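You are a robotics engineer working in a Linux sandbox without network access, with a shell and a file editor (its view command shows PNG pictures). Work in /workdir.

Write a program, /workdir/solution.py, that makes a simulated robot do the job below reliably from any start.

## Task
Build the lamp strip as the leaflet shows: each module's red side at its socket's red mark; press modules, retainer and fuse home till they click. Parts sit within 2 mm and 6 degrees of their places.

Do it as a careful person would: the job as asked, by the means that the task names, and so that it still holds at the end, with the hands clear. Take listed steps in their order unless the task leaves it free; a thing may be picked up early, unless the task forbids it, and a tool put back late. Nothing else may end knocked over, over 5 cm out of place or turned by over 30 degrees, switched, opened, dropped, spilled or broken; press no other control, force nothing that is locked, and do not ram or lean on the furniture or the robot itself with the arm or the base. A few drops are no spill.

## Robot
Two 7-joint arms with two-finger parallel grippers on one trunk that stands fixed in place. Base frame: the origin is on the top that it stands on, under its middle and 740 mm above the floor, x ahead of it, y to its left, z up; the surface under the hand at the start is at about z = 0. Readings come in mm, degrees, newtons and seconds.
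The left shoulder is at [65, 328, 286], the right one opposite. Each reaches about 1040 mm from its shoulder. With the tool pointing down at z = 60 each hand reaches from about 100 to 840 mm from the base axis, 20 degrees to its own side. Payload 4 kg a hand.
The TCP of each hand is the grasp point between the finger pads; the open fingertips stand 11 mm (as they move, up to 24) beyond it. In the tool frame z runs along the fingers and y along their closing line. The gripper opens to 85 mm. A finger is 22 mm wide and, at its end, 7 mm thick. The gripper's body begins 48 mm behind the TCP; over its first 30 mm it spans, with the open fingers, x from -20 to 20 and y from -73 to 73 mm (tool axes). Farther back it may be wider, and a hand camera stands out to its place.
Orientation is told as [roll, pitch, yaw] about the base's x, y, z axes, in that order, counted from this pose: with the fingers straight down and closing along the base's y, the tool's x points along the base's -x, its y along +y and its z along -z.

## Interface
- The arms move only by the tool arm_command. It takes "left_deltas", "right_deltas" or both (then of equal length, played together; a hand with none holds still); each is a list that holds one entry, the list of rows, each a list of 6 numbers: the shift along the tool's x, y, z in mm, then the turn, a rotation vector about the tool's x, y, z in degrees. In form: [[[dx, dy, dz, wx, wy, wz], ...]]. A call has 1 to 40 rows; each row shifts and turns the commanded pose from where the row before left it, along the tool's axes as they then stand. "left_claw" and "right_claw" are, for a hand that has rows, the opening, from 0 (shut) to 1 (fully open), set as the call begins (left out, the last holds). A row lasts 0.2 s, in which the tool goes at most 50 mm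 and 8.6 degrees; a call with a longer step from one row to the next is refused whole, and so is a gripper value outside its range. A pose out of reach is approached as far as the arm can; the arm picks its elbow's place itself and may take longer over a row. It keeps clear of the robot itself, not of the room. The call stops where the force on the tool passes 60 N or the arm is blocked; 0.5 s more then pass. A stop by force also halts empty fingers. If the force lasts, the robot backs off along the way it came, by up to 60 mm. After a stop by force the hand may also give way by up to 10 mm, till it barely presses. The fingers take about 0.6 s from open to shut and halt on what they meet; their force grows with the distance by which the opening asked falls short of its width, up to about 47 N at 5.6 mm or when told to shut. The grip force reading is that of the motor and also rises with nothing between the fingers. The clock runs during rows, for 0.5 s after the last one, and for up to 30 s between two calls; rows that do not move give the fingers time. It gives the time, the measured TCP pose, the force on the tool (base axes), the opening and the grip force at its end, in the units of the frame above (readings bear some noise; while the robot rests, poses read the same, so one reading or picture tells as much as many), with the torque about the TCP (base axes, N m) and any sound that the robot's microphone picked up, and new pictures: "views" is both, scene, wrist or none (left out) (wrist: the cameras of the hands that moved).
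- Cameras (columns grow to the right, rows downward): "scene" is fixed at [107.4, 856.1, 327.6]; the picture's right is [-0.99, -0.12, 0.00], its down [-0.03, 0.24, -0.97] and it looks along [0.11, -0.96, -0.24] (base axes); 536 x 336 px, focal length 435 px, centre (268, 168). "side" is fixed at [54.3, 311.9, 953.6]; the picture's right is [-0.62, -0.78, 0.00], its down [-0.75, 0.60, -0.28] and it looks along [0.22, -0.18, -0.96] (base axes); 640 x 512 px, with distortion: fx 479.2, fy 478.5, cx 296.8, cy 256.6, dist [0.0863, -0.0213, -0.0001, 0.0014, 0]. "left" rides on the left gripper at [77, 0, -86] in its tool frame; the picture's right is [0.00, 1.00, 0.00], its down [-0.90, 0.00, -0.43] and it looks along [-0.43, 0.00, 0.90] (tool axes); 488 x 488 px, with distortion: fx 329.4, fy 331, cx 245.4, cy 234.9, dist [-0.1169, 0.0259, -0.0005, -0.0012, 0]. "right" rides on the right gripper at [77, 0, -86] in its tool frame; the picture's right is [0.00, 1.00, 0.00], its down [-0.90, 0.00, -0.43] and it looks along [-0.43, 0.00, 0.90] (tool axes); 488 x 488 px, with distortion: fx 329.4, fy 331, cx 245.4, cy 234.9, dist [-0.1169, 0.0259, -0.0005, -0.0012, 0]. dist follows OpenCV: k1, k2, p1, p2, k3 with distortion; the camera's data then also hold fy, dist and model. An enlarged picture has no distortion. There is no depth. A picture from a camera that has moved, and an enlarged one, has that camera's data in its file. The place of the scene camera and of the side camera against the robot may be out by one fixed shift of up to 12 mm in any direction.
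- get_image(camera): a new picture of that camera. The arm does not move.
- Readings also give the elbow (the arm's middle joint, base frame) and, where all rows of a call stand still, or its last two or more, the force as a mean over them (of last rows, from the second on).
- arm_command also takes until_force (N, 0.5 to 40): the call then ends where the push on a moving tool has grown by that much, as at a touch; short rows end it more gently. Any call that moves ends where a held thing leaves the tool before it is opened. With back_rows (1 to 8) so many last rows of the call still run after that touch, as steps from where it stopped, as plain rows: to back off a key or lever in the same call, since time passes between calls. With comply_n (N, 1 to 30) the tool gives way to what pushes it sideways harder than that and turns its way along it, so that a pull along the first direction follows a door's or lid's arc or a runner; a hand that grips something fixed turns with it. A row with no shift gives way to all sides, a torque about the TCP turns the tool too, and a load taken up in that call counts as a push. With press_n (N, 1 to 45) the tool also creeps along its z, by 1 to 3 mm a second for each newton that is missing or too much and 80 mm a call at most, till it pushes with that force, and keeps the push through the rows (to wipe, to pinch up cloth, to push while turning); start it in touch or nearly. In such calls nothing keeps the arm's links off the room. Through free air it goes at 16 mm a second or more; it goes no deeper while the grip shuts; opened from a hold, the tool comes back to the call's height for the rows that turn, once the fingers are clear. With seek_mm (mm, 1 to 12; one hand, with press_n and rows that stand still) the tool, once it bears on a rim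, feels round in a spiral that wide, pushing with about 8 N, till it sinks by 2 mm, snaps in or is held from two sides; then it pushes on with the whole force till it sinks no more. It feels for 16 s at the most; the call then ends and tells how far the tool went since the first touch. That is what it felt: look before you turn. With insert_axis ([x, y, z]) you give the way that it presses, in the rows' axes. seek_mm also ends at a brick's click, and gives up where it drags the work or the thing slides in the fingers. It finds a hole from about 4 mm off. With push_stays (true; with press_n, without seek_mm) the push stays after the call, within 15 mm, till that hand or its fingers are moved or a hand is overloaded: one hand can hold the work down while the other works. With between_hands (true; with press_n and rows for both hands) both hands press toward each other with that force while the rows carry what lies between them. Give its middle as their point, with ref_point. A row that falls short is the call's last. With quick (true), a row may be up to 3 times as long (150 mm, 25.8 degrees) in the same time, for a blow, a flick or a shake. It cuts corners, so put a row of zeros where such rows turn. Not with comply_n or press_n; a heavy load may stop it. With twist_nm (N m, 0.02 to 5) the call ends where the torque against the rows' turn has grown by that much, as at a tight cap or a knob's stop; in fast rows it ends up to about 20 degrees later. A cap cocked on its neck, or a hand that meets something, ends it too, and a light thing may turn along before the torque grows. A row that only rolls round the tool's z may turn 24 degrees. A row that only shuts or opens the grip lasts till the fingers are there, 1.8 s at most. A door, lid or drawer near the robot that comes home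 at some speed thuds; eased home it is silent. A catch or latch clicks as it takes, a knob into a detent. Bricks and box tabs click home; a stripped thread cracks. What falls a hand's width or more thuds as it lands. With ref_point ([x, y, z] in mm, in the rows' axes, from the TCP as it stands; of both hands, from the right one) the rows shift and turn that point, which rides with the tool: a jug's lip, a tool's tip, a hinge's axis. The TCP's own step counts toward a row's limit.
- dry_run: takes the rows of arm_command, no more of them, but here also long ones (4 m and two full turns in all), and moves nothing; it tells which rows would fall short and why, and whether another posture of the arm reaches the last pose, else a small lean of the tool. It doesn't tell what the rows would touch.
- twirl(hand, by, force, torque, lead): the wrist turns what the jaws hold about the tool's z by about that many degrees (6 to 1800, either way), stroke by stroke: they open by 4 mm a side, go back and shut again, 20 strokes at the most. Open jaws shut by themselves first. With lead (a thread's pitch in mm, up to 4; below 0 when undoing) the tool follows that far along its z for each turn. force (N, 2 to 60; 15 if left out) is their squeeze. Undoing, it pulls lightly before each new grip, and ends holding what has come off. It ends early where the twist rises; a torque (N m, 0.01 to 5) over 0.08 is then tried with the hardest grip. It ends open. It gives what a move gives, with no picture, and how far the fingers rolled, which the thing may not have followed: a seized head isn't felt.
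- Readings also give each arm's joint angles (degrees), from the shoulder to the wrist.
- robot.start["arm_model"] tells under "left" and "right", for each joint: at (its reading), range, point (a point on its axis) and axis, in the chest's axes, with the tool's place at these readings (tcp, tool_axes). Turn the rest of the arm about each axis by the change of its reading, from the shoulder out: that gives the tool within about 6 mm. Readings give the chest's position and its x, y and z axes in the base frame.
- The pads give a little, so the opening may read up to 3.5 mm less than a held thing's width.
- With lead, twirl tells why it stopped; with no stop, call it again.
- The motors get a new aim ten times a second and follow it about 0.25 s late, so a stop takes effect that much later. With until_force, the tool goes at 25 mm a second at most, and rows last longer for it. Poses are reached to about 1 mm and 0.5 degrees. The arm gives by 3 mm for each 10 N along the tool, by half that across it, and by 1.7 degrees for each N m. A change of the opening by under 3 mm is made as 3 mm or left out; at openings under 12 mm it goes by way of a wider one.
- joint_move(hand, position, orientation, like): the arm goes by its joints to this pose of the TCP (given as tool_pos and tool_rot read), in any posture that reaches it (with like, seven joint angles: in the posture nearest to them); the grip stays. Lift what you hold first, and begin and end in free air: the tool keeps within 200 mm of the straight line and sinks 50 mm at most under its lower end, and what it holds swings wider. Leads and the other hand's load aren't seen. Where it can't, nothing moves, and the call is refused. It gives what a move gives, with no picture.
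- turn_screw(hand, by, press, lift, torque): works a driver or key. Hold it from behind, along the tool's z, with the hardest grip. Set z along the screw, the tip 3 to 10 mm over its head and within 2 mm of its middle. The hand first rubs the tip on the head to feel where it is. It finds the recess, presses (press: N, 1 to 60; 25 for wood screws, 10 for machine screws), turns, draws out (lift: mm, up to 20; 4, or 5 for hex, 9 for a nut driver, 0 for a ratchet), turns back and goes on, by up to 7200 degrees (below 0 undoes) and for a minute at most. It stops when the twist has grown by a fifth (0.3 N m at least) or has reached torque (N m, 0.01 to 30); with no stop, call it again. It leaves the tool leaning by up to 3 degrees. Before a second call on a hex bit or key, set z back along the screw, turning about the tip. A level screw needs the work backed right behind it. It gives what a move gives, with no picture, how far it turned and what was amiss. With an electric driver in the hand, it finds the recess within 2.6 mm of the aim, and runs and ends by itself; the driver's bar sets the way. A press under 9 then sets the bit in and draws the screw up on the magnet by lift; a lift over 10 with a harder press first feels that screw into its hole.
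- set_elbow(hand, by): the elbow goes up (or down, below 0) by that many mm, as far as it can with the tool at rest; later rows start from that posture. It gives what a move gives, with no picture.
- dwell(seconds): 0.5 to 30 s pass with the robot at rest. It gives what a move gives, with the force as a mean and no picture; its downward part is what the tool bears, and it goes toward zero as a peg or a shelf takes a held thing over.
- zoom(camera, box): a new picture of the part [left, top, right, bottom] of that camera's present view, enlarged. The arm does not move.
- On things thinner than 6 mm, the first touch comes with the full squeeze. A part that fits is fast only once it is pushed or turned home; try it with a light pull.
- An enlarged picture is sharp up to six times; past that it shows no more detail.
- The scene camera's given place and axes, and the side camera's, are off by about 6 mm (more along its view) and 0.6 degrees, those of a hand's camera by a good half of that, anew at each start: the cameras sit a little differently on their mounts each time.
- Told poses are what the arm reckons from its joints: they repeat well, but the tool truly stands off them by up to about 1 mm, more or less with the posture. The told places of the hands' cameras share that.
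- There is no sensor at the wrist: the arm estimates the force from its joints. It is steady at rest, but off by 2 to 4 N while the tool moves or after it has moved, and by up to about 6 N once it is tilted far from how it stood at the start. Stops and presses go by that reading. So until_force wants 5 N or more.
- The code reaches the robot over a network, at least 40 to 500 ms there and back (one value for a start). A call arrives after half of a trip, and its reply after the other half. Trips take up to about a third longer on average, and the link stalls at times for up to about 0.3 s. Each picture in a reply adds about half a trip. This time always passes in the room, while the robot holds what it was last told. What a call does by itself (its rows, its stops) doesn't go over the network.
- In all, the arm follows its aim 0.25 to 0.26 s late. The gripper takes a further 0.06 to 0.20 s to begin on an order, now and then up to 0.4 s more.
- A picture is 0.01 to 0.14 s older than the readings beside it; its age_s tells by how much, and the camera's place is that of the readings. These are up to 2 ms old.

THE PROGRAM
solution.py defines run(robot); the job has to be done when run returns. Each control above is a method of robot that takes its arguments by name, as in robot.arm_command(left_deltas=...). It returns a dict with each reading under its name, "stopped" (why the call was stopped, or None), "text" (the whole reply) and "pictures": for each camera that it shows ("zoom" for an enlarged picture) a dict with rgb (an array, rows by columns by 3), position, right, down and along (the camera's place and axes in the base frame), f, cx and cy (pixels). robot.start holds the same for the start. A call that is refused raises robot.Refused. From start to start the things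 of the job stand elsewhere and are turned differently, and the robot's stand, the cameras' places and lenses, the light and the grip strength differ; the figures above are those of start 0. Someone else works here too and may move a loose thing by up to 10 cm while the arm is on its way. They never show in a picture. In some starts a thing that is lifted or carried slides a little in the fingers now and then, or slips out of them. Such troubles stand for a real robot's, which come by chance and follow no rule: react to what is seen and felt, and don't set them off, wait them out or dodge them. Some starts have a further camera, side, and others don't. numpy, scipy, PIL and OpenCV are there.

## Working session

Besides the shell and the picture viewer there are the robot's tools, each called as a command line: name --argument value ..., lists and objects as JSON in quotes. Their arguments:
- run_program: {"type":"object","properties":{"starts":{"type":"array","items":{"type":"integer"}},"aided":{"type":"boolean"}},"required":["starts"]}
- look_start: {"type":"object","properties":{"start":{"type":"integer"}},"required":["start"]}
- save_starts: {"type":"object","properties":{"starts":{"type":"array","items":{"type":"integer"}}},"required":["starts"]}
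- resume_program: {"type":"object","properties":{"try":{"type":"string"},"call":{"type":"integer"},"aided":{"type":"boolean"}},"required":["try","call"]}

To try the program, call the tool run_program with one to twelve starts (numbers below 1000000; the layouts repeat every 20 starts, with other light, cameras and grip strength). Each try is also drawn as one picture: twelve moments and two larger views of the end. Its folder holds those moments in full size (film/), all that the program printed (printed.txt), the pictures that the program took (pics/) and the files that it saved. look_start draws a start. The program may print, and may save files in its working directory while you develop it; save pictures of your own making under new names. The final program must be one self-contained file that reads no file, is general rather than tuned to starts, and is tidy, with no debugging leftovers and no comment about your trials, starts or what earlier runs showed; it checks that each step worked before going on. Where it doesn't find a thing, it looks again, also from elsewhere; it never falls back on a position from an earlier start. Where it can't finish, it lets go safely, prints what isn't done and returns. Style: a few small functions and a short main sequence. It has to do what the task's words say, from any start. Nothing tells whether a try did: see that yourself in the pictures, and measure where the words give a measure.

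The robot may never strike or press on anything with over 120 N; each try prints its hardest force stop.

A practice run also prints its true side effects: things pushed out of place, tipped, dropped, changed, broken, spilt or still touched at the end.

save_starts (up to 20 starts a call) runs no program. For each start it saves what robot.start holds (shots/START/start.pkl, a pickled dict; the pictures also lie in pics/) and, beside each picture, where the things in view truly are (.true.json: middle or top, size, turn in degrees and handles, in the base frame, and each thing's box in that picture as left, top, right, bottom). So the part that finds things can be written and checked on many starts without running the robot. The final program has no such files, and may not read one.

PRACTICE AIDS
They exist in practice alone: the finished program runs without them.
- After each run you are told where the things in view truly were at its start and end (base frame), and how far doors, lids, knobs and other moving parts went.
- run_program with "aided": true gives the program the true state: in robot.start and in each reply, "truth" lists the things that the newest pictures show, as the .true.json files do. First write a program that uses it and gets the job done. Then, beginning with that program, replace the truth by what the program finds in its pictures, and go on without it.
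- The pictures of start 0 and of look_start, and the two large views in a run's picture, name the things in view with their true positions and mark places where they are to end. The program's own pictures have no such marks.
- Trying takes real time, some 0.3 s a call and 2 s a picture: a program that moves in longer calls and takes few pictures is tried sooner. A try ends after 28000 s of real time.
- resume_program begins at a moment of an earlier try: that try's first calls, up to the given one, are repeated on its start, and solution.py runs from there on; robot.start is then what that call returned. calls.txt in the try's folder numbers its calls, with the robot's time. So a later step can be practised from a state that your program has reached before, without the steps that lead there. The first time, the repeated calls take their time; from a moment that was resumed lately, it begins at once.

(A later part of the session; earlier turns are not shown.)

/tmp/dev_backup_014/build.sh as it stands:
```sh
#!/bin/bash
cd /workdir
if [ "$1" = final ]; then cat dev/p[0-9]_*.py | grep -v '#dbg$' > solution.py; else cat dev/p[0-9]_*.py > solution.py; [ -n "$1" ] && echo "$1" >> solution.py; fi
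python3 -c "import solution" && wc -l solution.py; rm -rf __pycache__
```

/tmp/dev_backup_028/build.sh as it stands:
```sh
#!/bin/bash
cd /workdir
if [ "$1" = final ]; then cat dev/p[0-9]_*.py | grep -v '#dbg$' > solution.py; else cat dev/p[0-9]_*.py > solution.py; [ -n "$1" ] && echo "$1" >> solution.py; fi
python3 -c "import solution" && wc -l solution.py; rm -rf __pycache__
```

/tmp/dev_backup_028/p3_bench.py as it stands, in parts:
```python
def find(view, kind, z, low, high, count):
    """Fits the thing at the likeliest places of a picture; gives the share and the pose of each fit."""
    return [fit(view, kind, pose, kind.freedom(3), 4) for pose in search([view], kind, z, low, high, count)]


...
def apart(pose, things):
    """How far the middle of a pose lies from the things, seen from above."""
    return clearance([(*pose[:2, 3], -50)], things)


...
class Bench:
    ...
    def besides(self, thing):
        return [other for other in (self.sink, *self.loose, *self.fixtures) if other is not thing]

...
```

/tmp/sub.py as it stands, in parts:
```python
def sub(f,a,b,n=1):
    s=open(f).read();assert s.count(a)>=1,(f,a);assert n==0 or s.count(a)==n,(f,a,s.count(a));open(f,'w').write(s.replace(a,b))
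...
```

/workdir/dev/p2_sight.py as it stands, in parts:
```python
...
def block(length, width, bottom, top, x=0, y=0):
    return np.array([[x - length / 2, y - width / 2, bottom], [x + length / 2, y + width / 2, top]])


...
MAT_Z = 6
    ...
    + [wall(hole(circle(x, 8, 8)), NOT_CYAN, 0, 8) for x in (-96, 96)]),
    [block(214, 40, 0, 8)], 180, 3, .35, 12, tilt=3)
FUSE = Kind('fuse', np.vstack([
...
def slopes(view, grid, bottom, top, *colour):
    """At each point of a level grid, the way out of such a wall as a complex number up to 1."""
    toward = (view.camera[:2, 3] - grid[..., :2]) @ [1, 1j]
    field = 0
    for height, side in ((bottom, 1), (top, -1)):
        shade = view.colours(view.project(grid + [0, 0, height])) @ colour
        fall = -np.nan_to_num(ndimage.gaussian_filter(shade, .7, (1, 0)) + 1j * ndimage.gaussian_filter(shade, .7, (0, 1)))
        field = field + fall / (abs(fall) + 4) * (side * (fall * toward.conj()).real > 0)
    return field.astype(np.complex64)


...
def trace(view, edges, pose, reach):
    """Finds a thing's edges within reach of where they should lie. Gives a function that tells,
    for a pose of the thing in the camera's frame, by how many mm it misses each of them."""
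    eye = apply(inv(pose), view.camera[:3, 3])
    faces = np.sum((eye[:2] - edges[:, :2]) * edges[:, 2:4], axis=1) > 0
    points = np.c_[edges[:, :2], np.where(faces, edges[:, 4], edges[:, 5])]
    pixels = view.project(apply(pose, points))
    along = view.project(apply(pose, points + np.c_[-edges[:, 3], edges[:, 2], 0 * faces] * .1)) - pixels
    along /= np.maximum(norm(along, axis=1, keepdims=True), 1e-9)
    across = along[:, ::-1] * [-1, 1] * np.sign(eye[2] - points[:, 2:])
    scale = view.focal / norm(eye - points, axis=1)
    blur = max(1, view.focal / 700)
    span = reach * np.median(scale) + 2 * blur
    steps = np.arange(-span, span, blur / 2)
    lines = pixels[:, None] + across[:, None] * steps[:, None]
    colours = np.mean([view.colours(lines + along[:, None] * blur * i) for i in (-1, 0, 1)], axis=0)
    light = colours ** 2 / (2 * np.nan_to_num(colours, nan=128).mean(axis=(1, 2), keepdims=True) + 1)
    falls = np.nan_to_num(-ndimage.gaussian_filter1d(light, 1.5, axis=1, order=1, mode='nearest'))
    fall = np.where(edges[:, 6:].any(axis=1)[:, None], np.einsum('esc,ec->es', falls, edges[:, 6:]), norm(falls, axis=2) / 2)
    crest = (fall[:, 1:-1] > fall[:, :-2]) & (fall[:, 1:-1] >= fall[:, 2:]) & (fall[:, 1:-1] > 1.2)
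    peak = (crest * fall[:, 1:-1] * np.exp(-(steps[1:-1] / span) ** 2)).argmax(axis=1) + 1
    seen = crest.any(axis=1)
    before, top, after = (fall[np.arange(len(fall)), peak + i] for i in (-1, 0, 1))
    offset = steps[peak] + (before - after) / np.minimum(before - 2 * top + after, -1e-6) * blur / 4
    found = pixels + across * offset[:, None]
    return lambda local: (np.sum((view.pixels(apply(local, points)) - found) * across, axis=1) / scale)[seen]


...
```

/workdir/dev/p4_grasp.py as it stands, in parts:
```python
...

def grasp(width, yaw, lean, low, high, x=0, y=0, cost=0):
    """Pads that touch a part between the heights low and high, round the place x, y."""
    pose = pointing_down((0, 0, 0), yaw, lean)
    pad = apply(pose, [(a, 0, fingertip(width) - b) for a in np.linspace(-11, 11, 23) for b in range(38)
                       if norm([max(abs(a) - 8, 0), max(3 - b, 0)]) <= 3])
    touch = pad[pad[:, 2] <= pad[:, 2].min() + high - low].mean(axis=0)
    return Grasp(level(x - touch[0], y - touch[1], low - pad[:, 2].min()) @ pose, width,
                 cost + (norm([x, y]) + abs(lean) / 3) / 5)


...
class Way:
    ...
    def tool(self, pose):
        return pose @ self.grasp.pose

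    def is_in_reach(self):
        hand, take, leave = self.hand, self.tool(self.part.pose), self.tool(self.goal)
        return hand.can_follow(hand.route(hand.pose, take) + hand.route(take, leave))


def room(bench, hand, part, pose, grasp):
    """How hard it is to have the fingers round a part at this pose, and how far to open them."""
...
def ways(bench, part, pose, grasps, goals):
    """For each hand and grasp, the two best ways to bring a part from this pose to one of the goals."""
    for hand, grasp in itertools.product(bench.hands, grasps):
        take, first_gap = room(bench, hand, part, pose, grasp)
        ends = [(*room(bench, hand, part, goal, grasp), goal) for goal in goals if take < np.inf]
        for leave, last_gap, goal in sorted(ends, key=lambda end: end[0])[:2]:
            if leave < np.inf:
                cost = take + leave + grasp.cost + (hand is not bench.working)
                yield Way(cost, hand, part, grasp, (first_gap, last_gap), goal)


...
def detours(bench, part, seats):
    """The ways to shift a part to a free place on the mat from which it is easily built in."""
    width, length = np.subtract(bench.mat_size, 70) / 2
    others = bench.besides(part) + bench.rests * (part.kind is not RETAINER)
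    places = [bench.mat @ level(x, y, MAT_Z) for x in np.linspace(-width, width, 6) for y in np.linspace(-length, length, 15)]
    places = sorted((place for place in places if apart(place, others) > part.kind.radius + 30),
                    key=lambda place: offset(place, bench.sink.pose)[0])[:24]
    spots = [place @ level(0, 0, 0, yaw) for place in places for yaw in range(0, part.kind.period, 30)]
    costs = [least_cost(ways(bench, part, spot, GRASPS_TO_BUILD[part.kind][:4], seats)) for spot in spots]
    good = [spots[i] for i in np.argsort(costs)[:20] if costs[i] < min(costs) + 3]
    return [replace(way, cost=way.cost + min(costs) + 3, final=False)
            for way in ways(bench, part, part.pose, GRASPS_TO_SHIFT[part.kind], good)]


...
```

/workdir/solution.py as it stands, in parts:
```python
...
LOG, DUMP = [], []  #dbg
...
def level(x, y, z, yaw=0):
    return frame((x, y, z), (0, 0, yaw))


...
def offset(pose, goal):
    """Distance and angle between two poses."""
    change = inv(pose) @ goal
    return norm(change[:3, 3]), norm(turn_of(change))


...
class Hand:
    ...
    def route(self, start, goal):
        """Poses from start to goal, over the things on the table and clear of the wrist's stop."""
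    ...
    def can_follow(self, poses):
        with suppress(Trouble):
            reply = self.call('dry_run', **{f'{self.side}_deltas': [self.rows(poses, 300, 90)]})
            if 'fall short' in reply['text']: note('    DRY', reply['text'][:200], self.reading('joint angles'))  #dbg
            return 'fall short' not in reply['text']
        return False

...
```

```bash
cd /workdir; cat dev/p5_work.py
```

```text
# ---------------------------------------------------------------- taking and leaving parts

def approach(bench, kind, seats):
    """Brings a hand over a part, and chooses anew if the part lies otherwise than was thought."""
    for _ in range(6):
        way = bench.way = choose(bench, kind, [bench.sink.pose @ seat for seat in seats])
        part, former = way.part, way.part.pose
        way.hand.travel(on_high(way.tool(former)), gap=way.gaps[0])
        bench.locate(way.hand, part)
        cost, gap = room(bench, way.hand, part, part.pose, way.grasp)
        shift, turn = offset(former, part.pose)
        if cost < way.cost + 3 and shift < 12 and turn < 20 and way.is_in_reach():
            way.gaps = gap, way.gaps[1]
            return way
    raise Trouble(f'the {kind.name} keeps moving')


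def hover(way):
    """Lines the open fingers up just over the part; gives the tool's pose."""
    hand, part = way.hand, way.part
    above = level(0, 0, 22)
    hand.travel(on_high(way.tool(part.pose @ above)), gap=way.gaps[0])
    if not hand.move(way.tool(part.pose @ above), until_force=12):
        raise Trouble(f'something is in the way over the {part.kind.name}')
    for left in (3, 2, 1, 0):
        view = hand.look(part.place, part.kind.radius + 15)
        share, pose = fit(view, part.kind, part.pose, (3, 3, 1, 1, 1, 3), 2)
        dump(view, tag='hover', kind=part.kind.name, part=pose, share=share)  #dbg
        if share < .6 * part.kind.sure or offset(pose, part.pose)[0] > 4:
            raise Trouble(f'the {part.kind.name} has been moved')
        part.pose = like(pose, part.pose, part.kind.period)
        note('  hover', share, offset(view.tool, way.tool(part.pose @ above)), part.place)  #dbg
        if not left or offset(view.tool, way.tool(part.pose @ above))[0] < 1:
            return view.tool
        hand.command(rows_between(view.tool, way.tool(part.pose @ above), 5, 3))


def take(way):
    """Grips the part and lifts it."""
    hand, part = way.hand, way.part
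    if not hand.command(rows_between(hover(way), way.tool(part.pose), 4, 3), until_force=10):
        raise Trouble(f'the fingers met something beside the {part.kind.name}')
    hand.command([STILL] * 4, gap=0)
    note('  gap', hand.reading('finger_gap'), hand.reading('grasp_force'), hand.reading('contact_force'))  #dbg
    check_hold(way)
    way.origin = part.pose
    hand.move(raised(hand.pose, 25), step=10)


def check_hold(way):
    if not -4.5 < way.hand.reading('finger_gap') - way.grasp.width < 2:
        note('gap', way.hand.reading('finger_gap'))  #dbg
        raise Trouble(f'the {way.part.kind.name} is not rightly in the fingers')


HELD = {MODULE: (MODULE, (3, 1, 3, 1.5, 6, 1.5)), RETAINER: (RETAINER, (3, 1, 3, 1.5, 6, 1.5)),
        LENS: (HELD_LENS, (.4, .7, 3, .3, .3, .3)), FUSE: (HELD_FUSE, (3, 1, 3, .3, .5, .3))}
UP_AND_DOWN = (.05, .05, 3, .05, .05, .05)


def upright(tool, position):
    return pointing_down(position, heading(tool[:3, 1]) + 90)


def measure_held(way, bearing=False):
    """Measures the held part, which may have slid in the fingers; gives the tool's pose.
    A part that bears on the strip is half hidden, so only its height is measured."""
    check_hold(way)
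    hand, part = way.hand, way.part
    model, freedom = HELD[part.kind]
    view = hand.look((hand.pose @ inv(way.grasp.pose))[:3, 3], part.kind.radius + 20)
    pads = upright(view.tool, apply(view.tool, (0, 0, fingertip(way.grasp.width) - 4)))
    facing = level(0, 0, 0, heading(way.grasp.pose[:3, 0]) * (part.kind is LENS))
    former = view.tool @ inv(way.grasp.pose) @ facing
    fits = [fit(view, model, raised(former, -slide), UP_AND_DOWN if bearing else freedom, 1.5, pads)
            for slide in (0, 2, 4, 6, 8, -2, -4)]
    share, pose = max(fits, key=lambda match: match[0] - offset(match[1], former)[0] / 100)
    note('  in hand', share, pose[:3, 3] - former[:3, 3], turn_of(inv(view.tool) @ pose @ inv(former) @ view.tool))  #dbg
    dump(view, tag='hand', kind=part.kind.name, part=pose, share=share)  #dbg
    if share < .6 * model.sure:
        if not bearing:
            raise Trouble(f'the {part.kind.name} has shifted in the fingers')
        pose = former
    part.pose = pose @ inv(facing)
    way.grasp = replace(way.grasp, pose=inv(part.pose) @ view.tool)
    return view.tool


def let_go(way, gap):
    way.hand.command([STILL] * 3, gap=gap)
    way.origin = None
    way.hand.rise()


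def set_down(way, pose, gap):
    way.hand.travel(on_high(way.tool(pose)))
    way.hand.move(raised(way.tool(pose), -4), until_force=6)
    let_go(way, gap)
    way.part.pose = pose


# ---------------------------------------------------------------- building parts in

LEAD = {MODULE: 7.5, LENS: 8, RETAINER: 20, FUSE: 15}       # a part is lined up this high over its seat
RIM = {MODULE: 3.2, LENS: 3.2, RETAINER: 6, FUSE: 10.7}     # if it bears higher than this, it has missed
NUDGES = ((0, 0), (0, 0), (1.2, 0), (-1.2, 0), (0, 1), (0, -1))
PRESS_POINTS = {MODULE: [(0, 0, 20)], RETAINER: [(30, 0, 8), (-30, 0, 8)], FUSE: [(0, 10, 4.5)]}


def find_seat(bench, way, local):
    """Carries the part over the sink and measures where its seat now is."""
    hand, tool = way.hand, way.tool(bench.sink.pose @ local)
    lookout = on_high(upright(tool, tool[:3, 3]))
    if way.part.kind is RETAINER:
        lookout = min((lookout @ level(0, y, 0) for y in (-75, 75)), key=hand.strain)
    hand.travel(lookout)
    bench.locate(hand, bench.sink)
    measure_held(way)
    return bench.sink.pose @ local


def line_up(way, goal):
    """Brings the held part to a pose; gives the tool's pose."""
    hand, part = way.hand, way.part
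    hand.travel(on_high(way.tool(goal)))
    hand.move(raised(way.tool(goal), 3), until_force=12)
    for left in (3, 2, 1, 0):
        tool = measure_held(way)
        note('  miss', part.place - goal[:3, 3], turn_of(part.pose @ inv(goal)))  #dbg
        if not left or norm((part.place - goal[:3, 3]) / (1, 1, 3)) < .6 and offset(part.pose, goal)[1] < .8:
            return tool
        hand.command(rows_between(tool, way.tool(goal), 5, 3), until_force=15)


def enter(way, seat):
    """Lowers the part till it bears; says whether it has found its way in."""
    hand, part = way.hand, way.part
    tool = line_up(way, raised(seat, LEAD[part.kind]))
    hand.heard = ''
    down = rows_between(tool, raised(tool, seat[2, 3] - part.place[2] - 8), 2, 3)
    if hand.command(down, until_force=16 if part.kind is FUSE else 8):
        note('  no touch')  #dbg
        return hand.clicked
    measure_held(way, bearing=True)
    note('  touch', part.place - seat[:3, 3], turn_of(part.pose @ inv(seat)), hand.reading('contact_force'))  #dbg
    return hand.clicked or part.place[2] - seat[2, 3] < RIM[part.kind]


def press_till_click(hand):
    """Pushes down harder step by step, giving way to the sides so that the push stays straight."""
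    strained = np.zeros(3)
    for _ in range(10):
        x, y, z = hand.reading('contact_force')
        if hand.clicked or z > 56:
            break
        step = (x / 4, y / 4, (z - 59) / 5)
        hand.move(frame(step) @ hand.pose, step=1)
        strained += step
        note('  top press', hand.reading('contact_force'), hand.pose[:3, 3], strained)  #dbg
        if hand.reply['stopped']:
            return
    hand.move(frame(-strained) @ hand.pose, step=5)


def press_from_above(hand, point):
    """Presses on a place with the fingertips."""
    touch = upright(hand.pose, point + (0, 0, fingertip(8)))
    hand.travel(raised(touch, 14), gap=8)
    if not hand.move(raised(touch, -4), step=2, until_force=8):
        press_till_click(hand)
    hand.rise()


def press_home(way, seat):
    """Presses the part in the grip and, if it has not clicked by that, from above."""
    hand, kind = way.hand, way.part.kind
    hand.command([STILL] * 12, press_n=45, insert_axis=(-hand.pose[2, :3]).tolist())
    note('  press', hand.reading('contact_force'), hand.reading('finger_gap'), (hand.pose @ inv(way.grasp.pose))[:3, 3] - seat[:3, 3])  #dbg
    let_go(way, way.gaps[1])
    for point in PRESS_POINTS[kind] * 3:
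        if not hand.clicked:
            press_from_above(hand, apply(seat, point))
    return hand.clicked


def lay_in(way, seat):
    """Lets the part go, and looks from up to three sides whether it lies in its seat."""
    hand, kind = way.hand, way.part.kind
    let_go(way, way.gaps[1])
    above = hand.pose
    for roll in (0, 60, -60):
        hand.move(above @ level(0, 0, 0, roll))
        view = hand.look(seat[:3, 3], kind.radius + 40)
        share, pose = fit(view, kind, seat, (3, 3, .3, .1, .1, .1), 2)
        dump(view, tag='after', kind=kind.name, part=pose, share=share, seat=seat)  #dbg
        note('  after', share, (inv(seat) @ pose)[:3, 3])  #dbg
        if share > .5 and offset(pose, seat)[0] < 3:
            return True
    return False


def build_in(bench, way):
    kind, local = way.part.kind, inv(bench.sink.pose) @ way.goal
    measure_held(way)
    for nudge in NUDGES:
        seat = find_seat(bench, way, level(*nudge, 0) @ local)
        if enter(way, seat):
            break
    else:
        raise Trouble(f'the {kind.name} does not go in')
    if not (press_home if kind in PRESS_POINTS else lay_in)(way, seat):
        raise Stuck(f'the {kind.name} is not home')
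    bench.built_in(way.part, local)


def fit_part(bench, kind, seats):
    """Builds in one part of this kind, after shifting it to a better place if it needs that."""
    for _ in range(3):
        way = approach(bench, kind, seats)
        take(way)
        if way.final:
            return build_in(bench, way)
        set_down(way, way.goal, way.gaps[1])
    raise Trouble(f'the {kind.name} lies badly wherever it is put')


# ---------------------------------------------------------------- the job

FUSE_ON_END = frame((0, 0, 23), (0, 0, 90)) @ frame(turn=(90, 0, 0)) @ level(0, 0, -4.5)
STEPS = [*((MODULE, [level(x, 0, 0)]) for x in SOCKETS),
         *((LENS, [level(x, 0, 15, yaw) for yaw in range(0, 360, 30)]) for x in SOCKETS),
         (RETAINER, [level(-20, 0, 23.4, yaw) for yaw in (0, 180)]),
         (FUSE, [level(HOLDER, 0, 0, yaw) @ FUSE_ON_END for yaw in (0, 180)])]


def free_hand(bench):
    """Lays back a part that is still held, and takes the hand up."""
    way, bench.way = bench.way, None
    if way is None:
        return
    gap = way.hand.reading('finger_gap')
    if way.origin is not None:
        bench.dropped.add(way.part.kind)
    if way.origin is not None and gap > 8:
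        with suppress(Trouble):
            return set_down(way, way.origin, way.gaps[0])
        way.hand.move(raised(way.hand.pose, -way.hand.pose[2, 3]), until_force=6)
    let_go(way, max(gap, min(way.gaps)))


def persist(bench, step, *arguments):
    """Does a step; after a trouble it looks over the bench again, from elsewhere, and tries anew."""
    for shift in (None, (0, 0), (40, 50), (-40, -50), (40, -50), (-40, 50)):
        try:
            if shift:
                bench.survey(shift)
            return step(*arguments)
        except Trouble as trouble:
            reason = trouble
            note('TROUBLE', trouble, 'at', bench.working.reply['clock'])  #dbg
            print('Trouble:', trouble)
            free_hand(bench)
    raise reason


def get_ready(bench):
    for hand in bench.hands:
        hand.unfold()
        hand.park()
    persist(bench, bench.survey)
    for hand in reversed(bench.hands):
        persist(bench, bench.calibrate, hand)
    persist(bench, bench.survey)


def run(robot):
    bench, steps = Bench(robot), list(STEPS)
    try:
        get_ready(bench)
        while steps:
            persist(bench, fit_part, bench, *steps[0])
            steps.pop(0)
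        print('The lamp strip is built.')
    except (Trouble, Stuck) as trouble:
        print(f'Not built in: {", ".join(kind.name for kind, _ in steps)} ({trouble})')
    finally:  #dbg
        import pickle; pickle.dump(DUMP, open('dump.pkl', 'wb')); open('log.txt', 'w').write('\n'.join(LOG) + '\n')  #dbg
    with suppress(Trouble):
        bench.use(bench.working or bench.hands[0]).park()
```

```bash
cd /workdir; cat /tmp/sub.py; cp -r dev /tmp/dev_backup_029pre
python3 - <<'E'
exec(open('/tmp/sub.py').read())
sub('dev/p2_sight.py', "[block(214, 40, 0, 8)], 180, 3, .35, 12, tilt=3)", "[block(214, 40, 0, 8)], 180, 3, .3, 12, tilt=3)")
E
dev/build.sh final; awk 'length>118{print FILENAME": "FNR": "length}' solution.py; python3 -m pyflakes solution.py 2>&1 | head; python3 -m pycodestyle --max-line-length=120 solution.py 2>&1 | head
```

```text
def sub(f,a,b,n=1):
    s=open(f).read();assert s.count(a)>=1,(f,a);assert n==0 or s.count(a)==n,(f,a,s.count(a));open(f,'w').write(s.replace(a,b))
def between(f,a,b,new):
    s=open(f).read();i=s.index(a);j=s.index(b,i) if b else len(s);open(f,'w').write(s[:i]+new+s[j:])
1086 solution.py
solution.py: 396: 123
solution.py: 440: 125
solution.py: 639: 119
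solution.py: 785: 126
python3.13: No module named pyflakes
python3.13: No module named pycodestyle
```

```bash
cd /workdir
python3 - <<'E'
exec(open('/tmp/sub.py').read())
s='dev/p2_sight.py'
sub(s,"""        fall = -np.nan_to_num(ndimage.gaussian_filter(shade, .7, (1, 0)) + 1j * ndimage.gaussian_filter(shade, .7, (0, 1)))
""","""        rise_x, rise_y = (ndimage.gaussian_filter(shade, .7, order) for order in ((1, 0), (0, 1)))
        fall = -np.nan_to_num(rise_x + 1j * rise_y)
""")
sub(s,"""    fall = np.where(edges[:, 6:].any(axis=1)[:, None], np.einsum('esc,ec->es', falls, edges[:, 6:]), norm(falls, axis=2) / 2)
""","""    coloured = edges[:, 6:].any(axis=1, keepdims=True)
    fall = np.where(coloured, np.einsum('esc,ec->es', falls, edges[:, 6:]), norm(falls, axis=2) / 2)
""")
sub(s,"""    offset = steps[peak] + (before""","""    aside = steps[peak] + (before""")
sub(s,"found = pixels + across * offset[:, None]","found = pixels + across * aside[:, None]")
s='dev/p4_grasp.py'
sub(s,"""    places = [bench.mat @ level(x, y, MAT_Z) for x in np.linspace(-width, width, 6) for y in np.linspace(-length, length, 15)]
""","""    places = [bench.mat @ level(x, y, MAT_Z)
              for x in np.linspace(-width, width, 6) for y in np.linspace(-length, length, 15)]
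""")
sub(s,"""        hand, take, leave = self.hand, self.tool(self.part.pose), self.tool(self.goal)
        return hand.can_follow(hand.route(hand.pose, take) + hand.route(take, leave))
""","""        hand, first, last = self.hand, self.tool(self.part.pose), self.tool(self.goal)
        return hand.can_follow(hand.route(hand.pose, first) + hand.route(first, last))
""")
sub(s,"""        take, first_gap = room(bench, hand, part, pose, grasp)
        ends = [(*room(bench, hand, part, goal, grasp), goal) for goal in goals if take < np.inf]
        for leave, last_gap, goal in sorted(ends, key=lambda end: end[0])[:2]:
            if leave < np.inf:
                cost = take + leave + grasp.cost + (hand is not bench.working)
""","""        taking, first_gap = room(bench, hand, part, pose, grasp)
        ends = [(*room(bench, hand, part, goal, grasp), goal) for goal in goals if taking < np.inf]
        for leaving, last_gap, goal in sorted(ends, key=lambda end: end[0])[:2]:
            if leaving < np.inf:
                cost = taking + leaving + grasp.cost + (hand is not bench.working)
""")
sub(s,"def grasp(width, yaw","def pinch(width, yaw")
t=open(s).read()
import re
t=re.sub(r"\[grasp\(", "[pinch(", t)
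open(s,'w').write(t)
E
grep -n "grasp(" dev/p*.py; grep -n "pinch(" dev/p*.py | wc -l
dev/build.sh final; awk 'length>118{print FILENAME": "FNR": "length": "$0}' solution.py
python3 - <<'E'
import ast,re,collections
src=open('/workdir/solution.py').read()
t=ast.parse(src)
defs=[]
for n in ast.walk(t):
    if isinstance(n,(ast.FunctionDef,ast.ClassDef)): defs.append(n.name)
    if isinstance(n,ast.Import): defs+= [(a.asname or a.name) for a in n.names]
    if isinstance(n,ast.ImportFrom): defs+= [(a.asname or a.name) for a in n.names]
for n in t.body:
    if isinstance(n,ast.Assign):
        for x in ast.walk(n.targets[0]):
            if isinstance(x,ast.Name): defs.append(x.id)
words=collections.Counter(re.findall(r'\w+',src))
print('once:',[d for d in defs if words[d]<2])
# unused locals
for f in ast.walk(t):
    if isinstance(f,ast.FunctionDef):
        st={x.id for x in ast.walk(f) if isinstance(x,ast.Name) and isinstance(x.ctx,ast.Store)}|{a.arg for a in f.args.args}
        ld={x.id for x in ast.walk(f) if isinstance(x,ast.Name) and isinstance(x.ctx,ast.Load)}
        u=st-ld-{'_','self'}
        if u: print(f.name,u)
        if f.end_lineno-f.lineno>22: print('long',f.name,f.end_lineno-f.lineno)
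print(re.findall(r'.*(?:note\(|dump\(|LOG|DUMP|pickle|open\().*',src))
E
grep -n -B3 -A1 "^# -----" solution.py | cat -A | cut -c1-90 | head -70
```

```text
11
1089 solution.py
solution.py: 641: 119:             fits += [(share, pose) for share, pose in find(wide, kind, z, np.add(middle, -130), np.add(middle, 130), 6)
once: ['run']
long trace 26
[]
24-    """A part is in the strip but not rightly so."""$
25-$
26-$
27:# ---------------------------------------------------------------- poses$
28-$
--$
76-    return [(np.r_[apply(frame(turn=-turn * i / count), shift), turn] / count).tolist()
77-$
78-$
79:# ---------------------------------------------------------------- arms$
80-$
--$
272-$
273-$
274-$
275:# ---------------------------------------------------------------- what the things loo
276-$
--$
385-                                 wall(rectangle(0, 0, 22, 3, 4), DARK, 13)]), [block(3
386-$
387-$
388:# ---------------------------------------------------------------- finding things in p
389-$
--$
541-    return pose @ level(0, 0, 0, period * round(turn / period))$
542-$
543-$
544:# ---------------------------------------------------------------- the bench$
545-$
--$
677-        self.built.append(Thing(part.kind, seat))$
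678-$
679-$
680:# ---------------------------------------------------------------- choosing a grasp$
681-$
--$
814-    raise Trouble(f'no hand can take the {kind.name}' if parts else f'no {kind.name} i
815-$
816-$
817:# ---------------------------------------------------------------- taking and leaving 
818-$
--$
909-    way.part.pose = pose$
910-$
911-$
912:# ---------------------------------------------------------------- building parts in$
913-$
--$
1027-    raise Trouble(f'the {kind.name} lies badly wherever it is put')$
1028-$
1029-$
1030:# ---------------------------------------------------------------- the job$
1031-$
```

```bash
cd /workdir
python3 - <<'E'
s=open('dev/p1_arm.py').read().rstrip('\n')+'\n'
open('dev/p1_arm.py','w').write(s)
exec(open('/tmp/sub.py').read())
sub('dev/p3_bench.py',"""            fits += [(share, pose) for share, pose in find(wide, kind, z, np.add(middle, -130), np.add(middle, 130), 6)
                     if apart(pose, self.besides(thing)) > 5]
""","""            around = find(wide, kind, z, np.add(middle, -130), np.add(middle, 130), 6)
            fits += [(share, pose) for share, pose in around if apart(pose, self.besides(thing)) > 5]
""")
E
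dev/build.sh final; sed -n 1,30p solution.py; sed -n 266,278p solution.py; tail -22 solution.py; cp solution.py /tmp/solution_final_a.py; md5sum solution.py
```

```text
1088 solution.py
"""Builds the lamp strip: three modules, three lenses, the retainer, the fuse.

Lengths are in mm, angles in degrees; a pose is a 4 x 4 matrix in the base frame.
"""
import itertools
import re
from contextlib import suppress
from dataclasses import dataclass, replace
from functools import lru_cache

import cv2
import numpy as np
from numpy.linalg import inv, norm
from scipy import ndimage
from scipy.optimize import least_squares
from scipy.spatial.transform import Rotation


class Trouble(Exception):
    """A step did not work out, and may be tried anew."""


class Stuck(Exception):
    """A part is in the strip but not rightly so."""


# ---------------------------------------------------------------- poses

def frame(shift=(0, 0, 0), turn=(0, 0, 0)):
    pose = np.eye(4)
        seen = apply(inv(self.pose @ TOOL_TO_CAMERA @ self.mount), point)
        slope = seen[:2] / seen[2]
        pixel = lens['f'] * slope * (1 + lens['dist'][0] * slope @ slope) + [lens['cx'], lens['cy']]
        half = np.clip(lens['f'] * radius / seen[2], PICTURE / 12, PICTURE / 2)
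        pixel = np.clip(pixel, half, PICTURE - half)
        return self.zoom([*(pixel - half), *(pixel + half)])


# ---------------------------------------------------------------- what the things look like

BRIGHT, DARK = (.3, .3, .4), (-.2, -.5, -.3)
RED, YELLOW, PURPLE, BLUE, GOLD = (1, -.6, -.4), (.6, .4, -1), (0, -1, 1), (-.6, -.4, 0), (.6, .4, 0)
NOT_CYAN, NOT_BLUE, UNLIKE = (1.6, -1.1, -.7), (.3, 0, -1), (0, 0, 0)
def get_ready(bench):
    for hand in bench.hands:
        hand.unfold()
        hand.park()
    persist(bench, bench.survey)
    for hand in reversed(bench.hands):
        persist(bench, bench.calibrate, hand)
    persist(bench, bench.survey)


def run(robot):
    bench, steps = Bench(robot), list(STEPS)
    try:
        get_ready(bench)
        while steps:
            persist(bench, fit_part, bench, *steps[0])
            steps.pop(0)
        print('The lamp strip is built.')
    except (Trouble, Stuck) as trouble:
        print(f'Not built in: {", ".join(kind.name for kind, _ in steps)} ({trouble})')
    with suppress(Trouble):
        bench.use(bench.working or bench.hands[0]).park()
86fcb8870627f2ba0beb8846645af70b  solution.py
```

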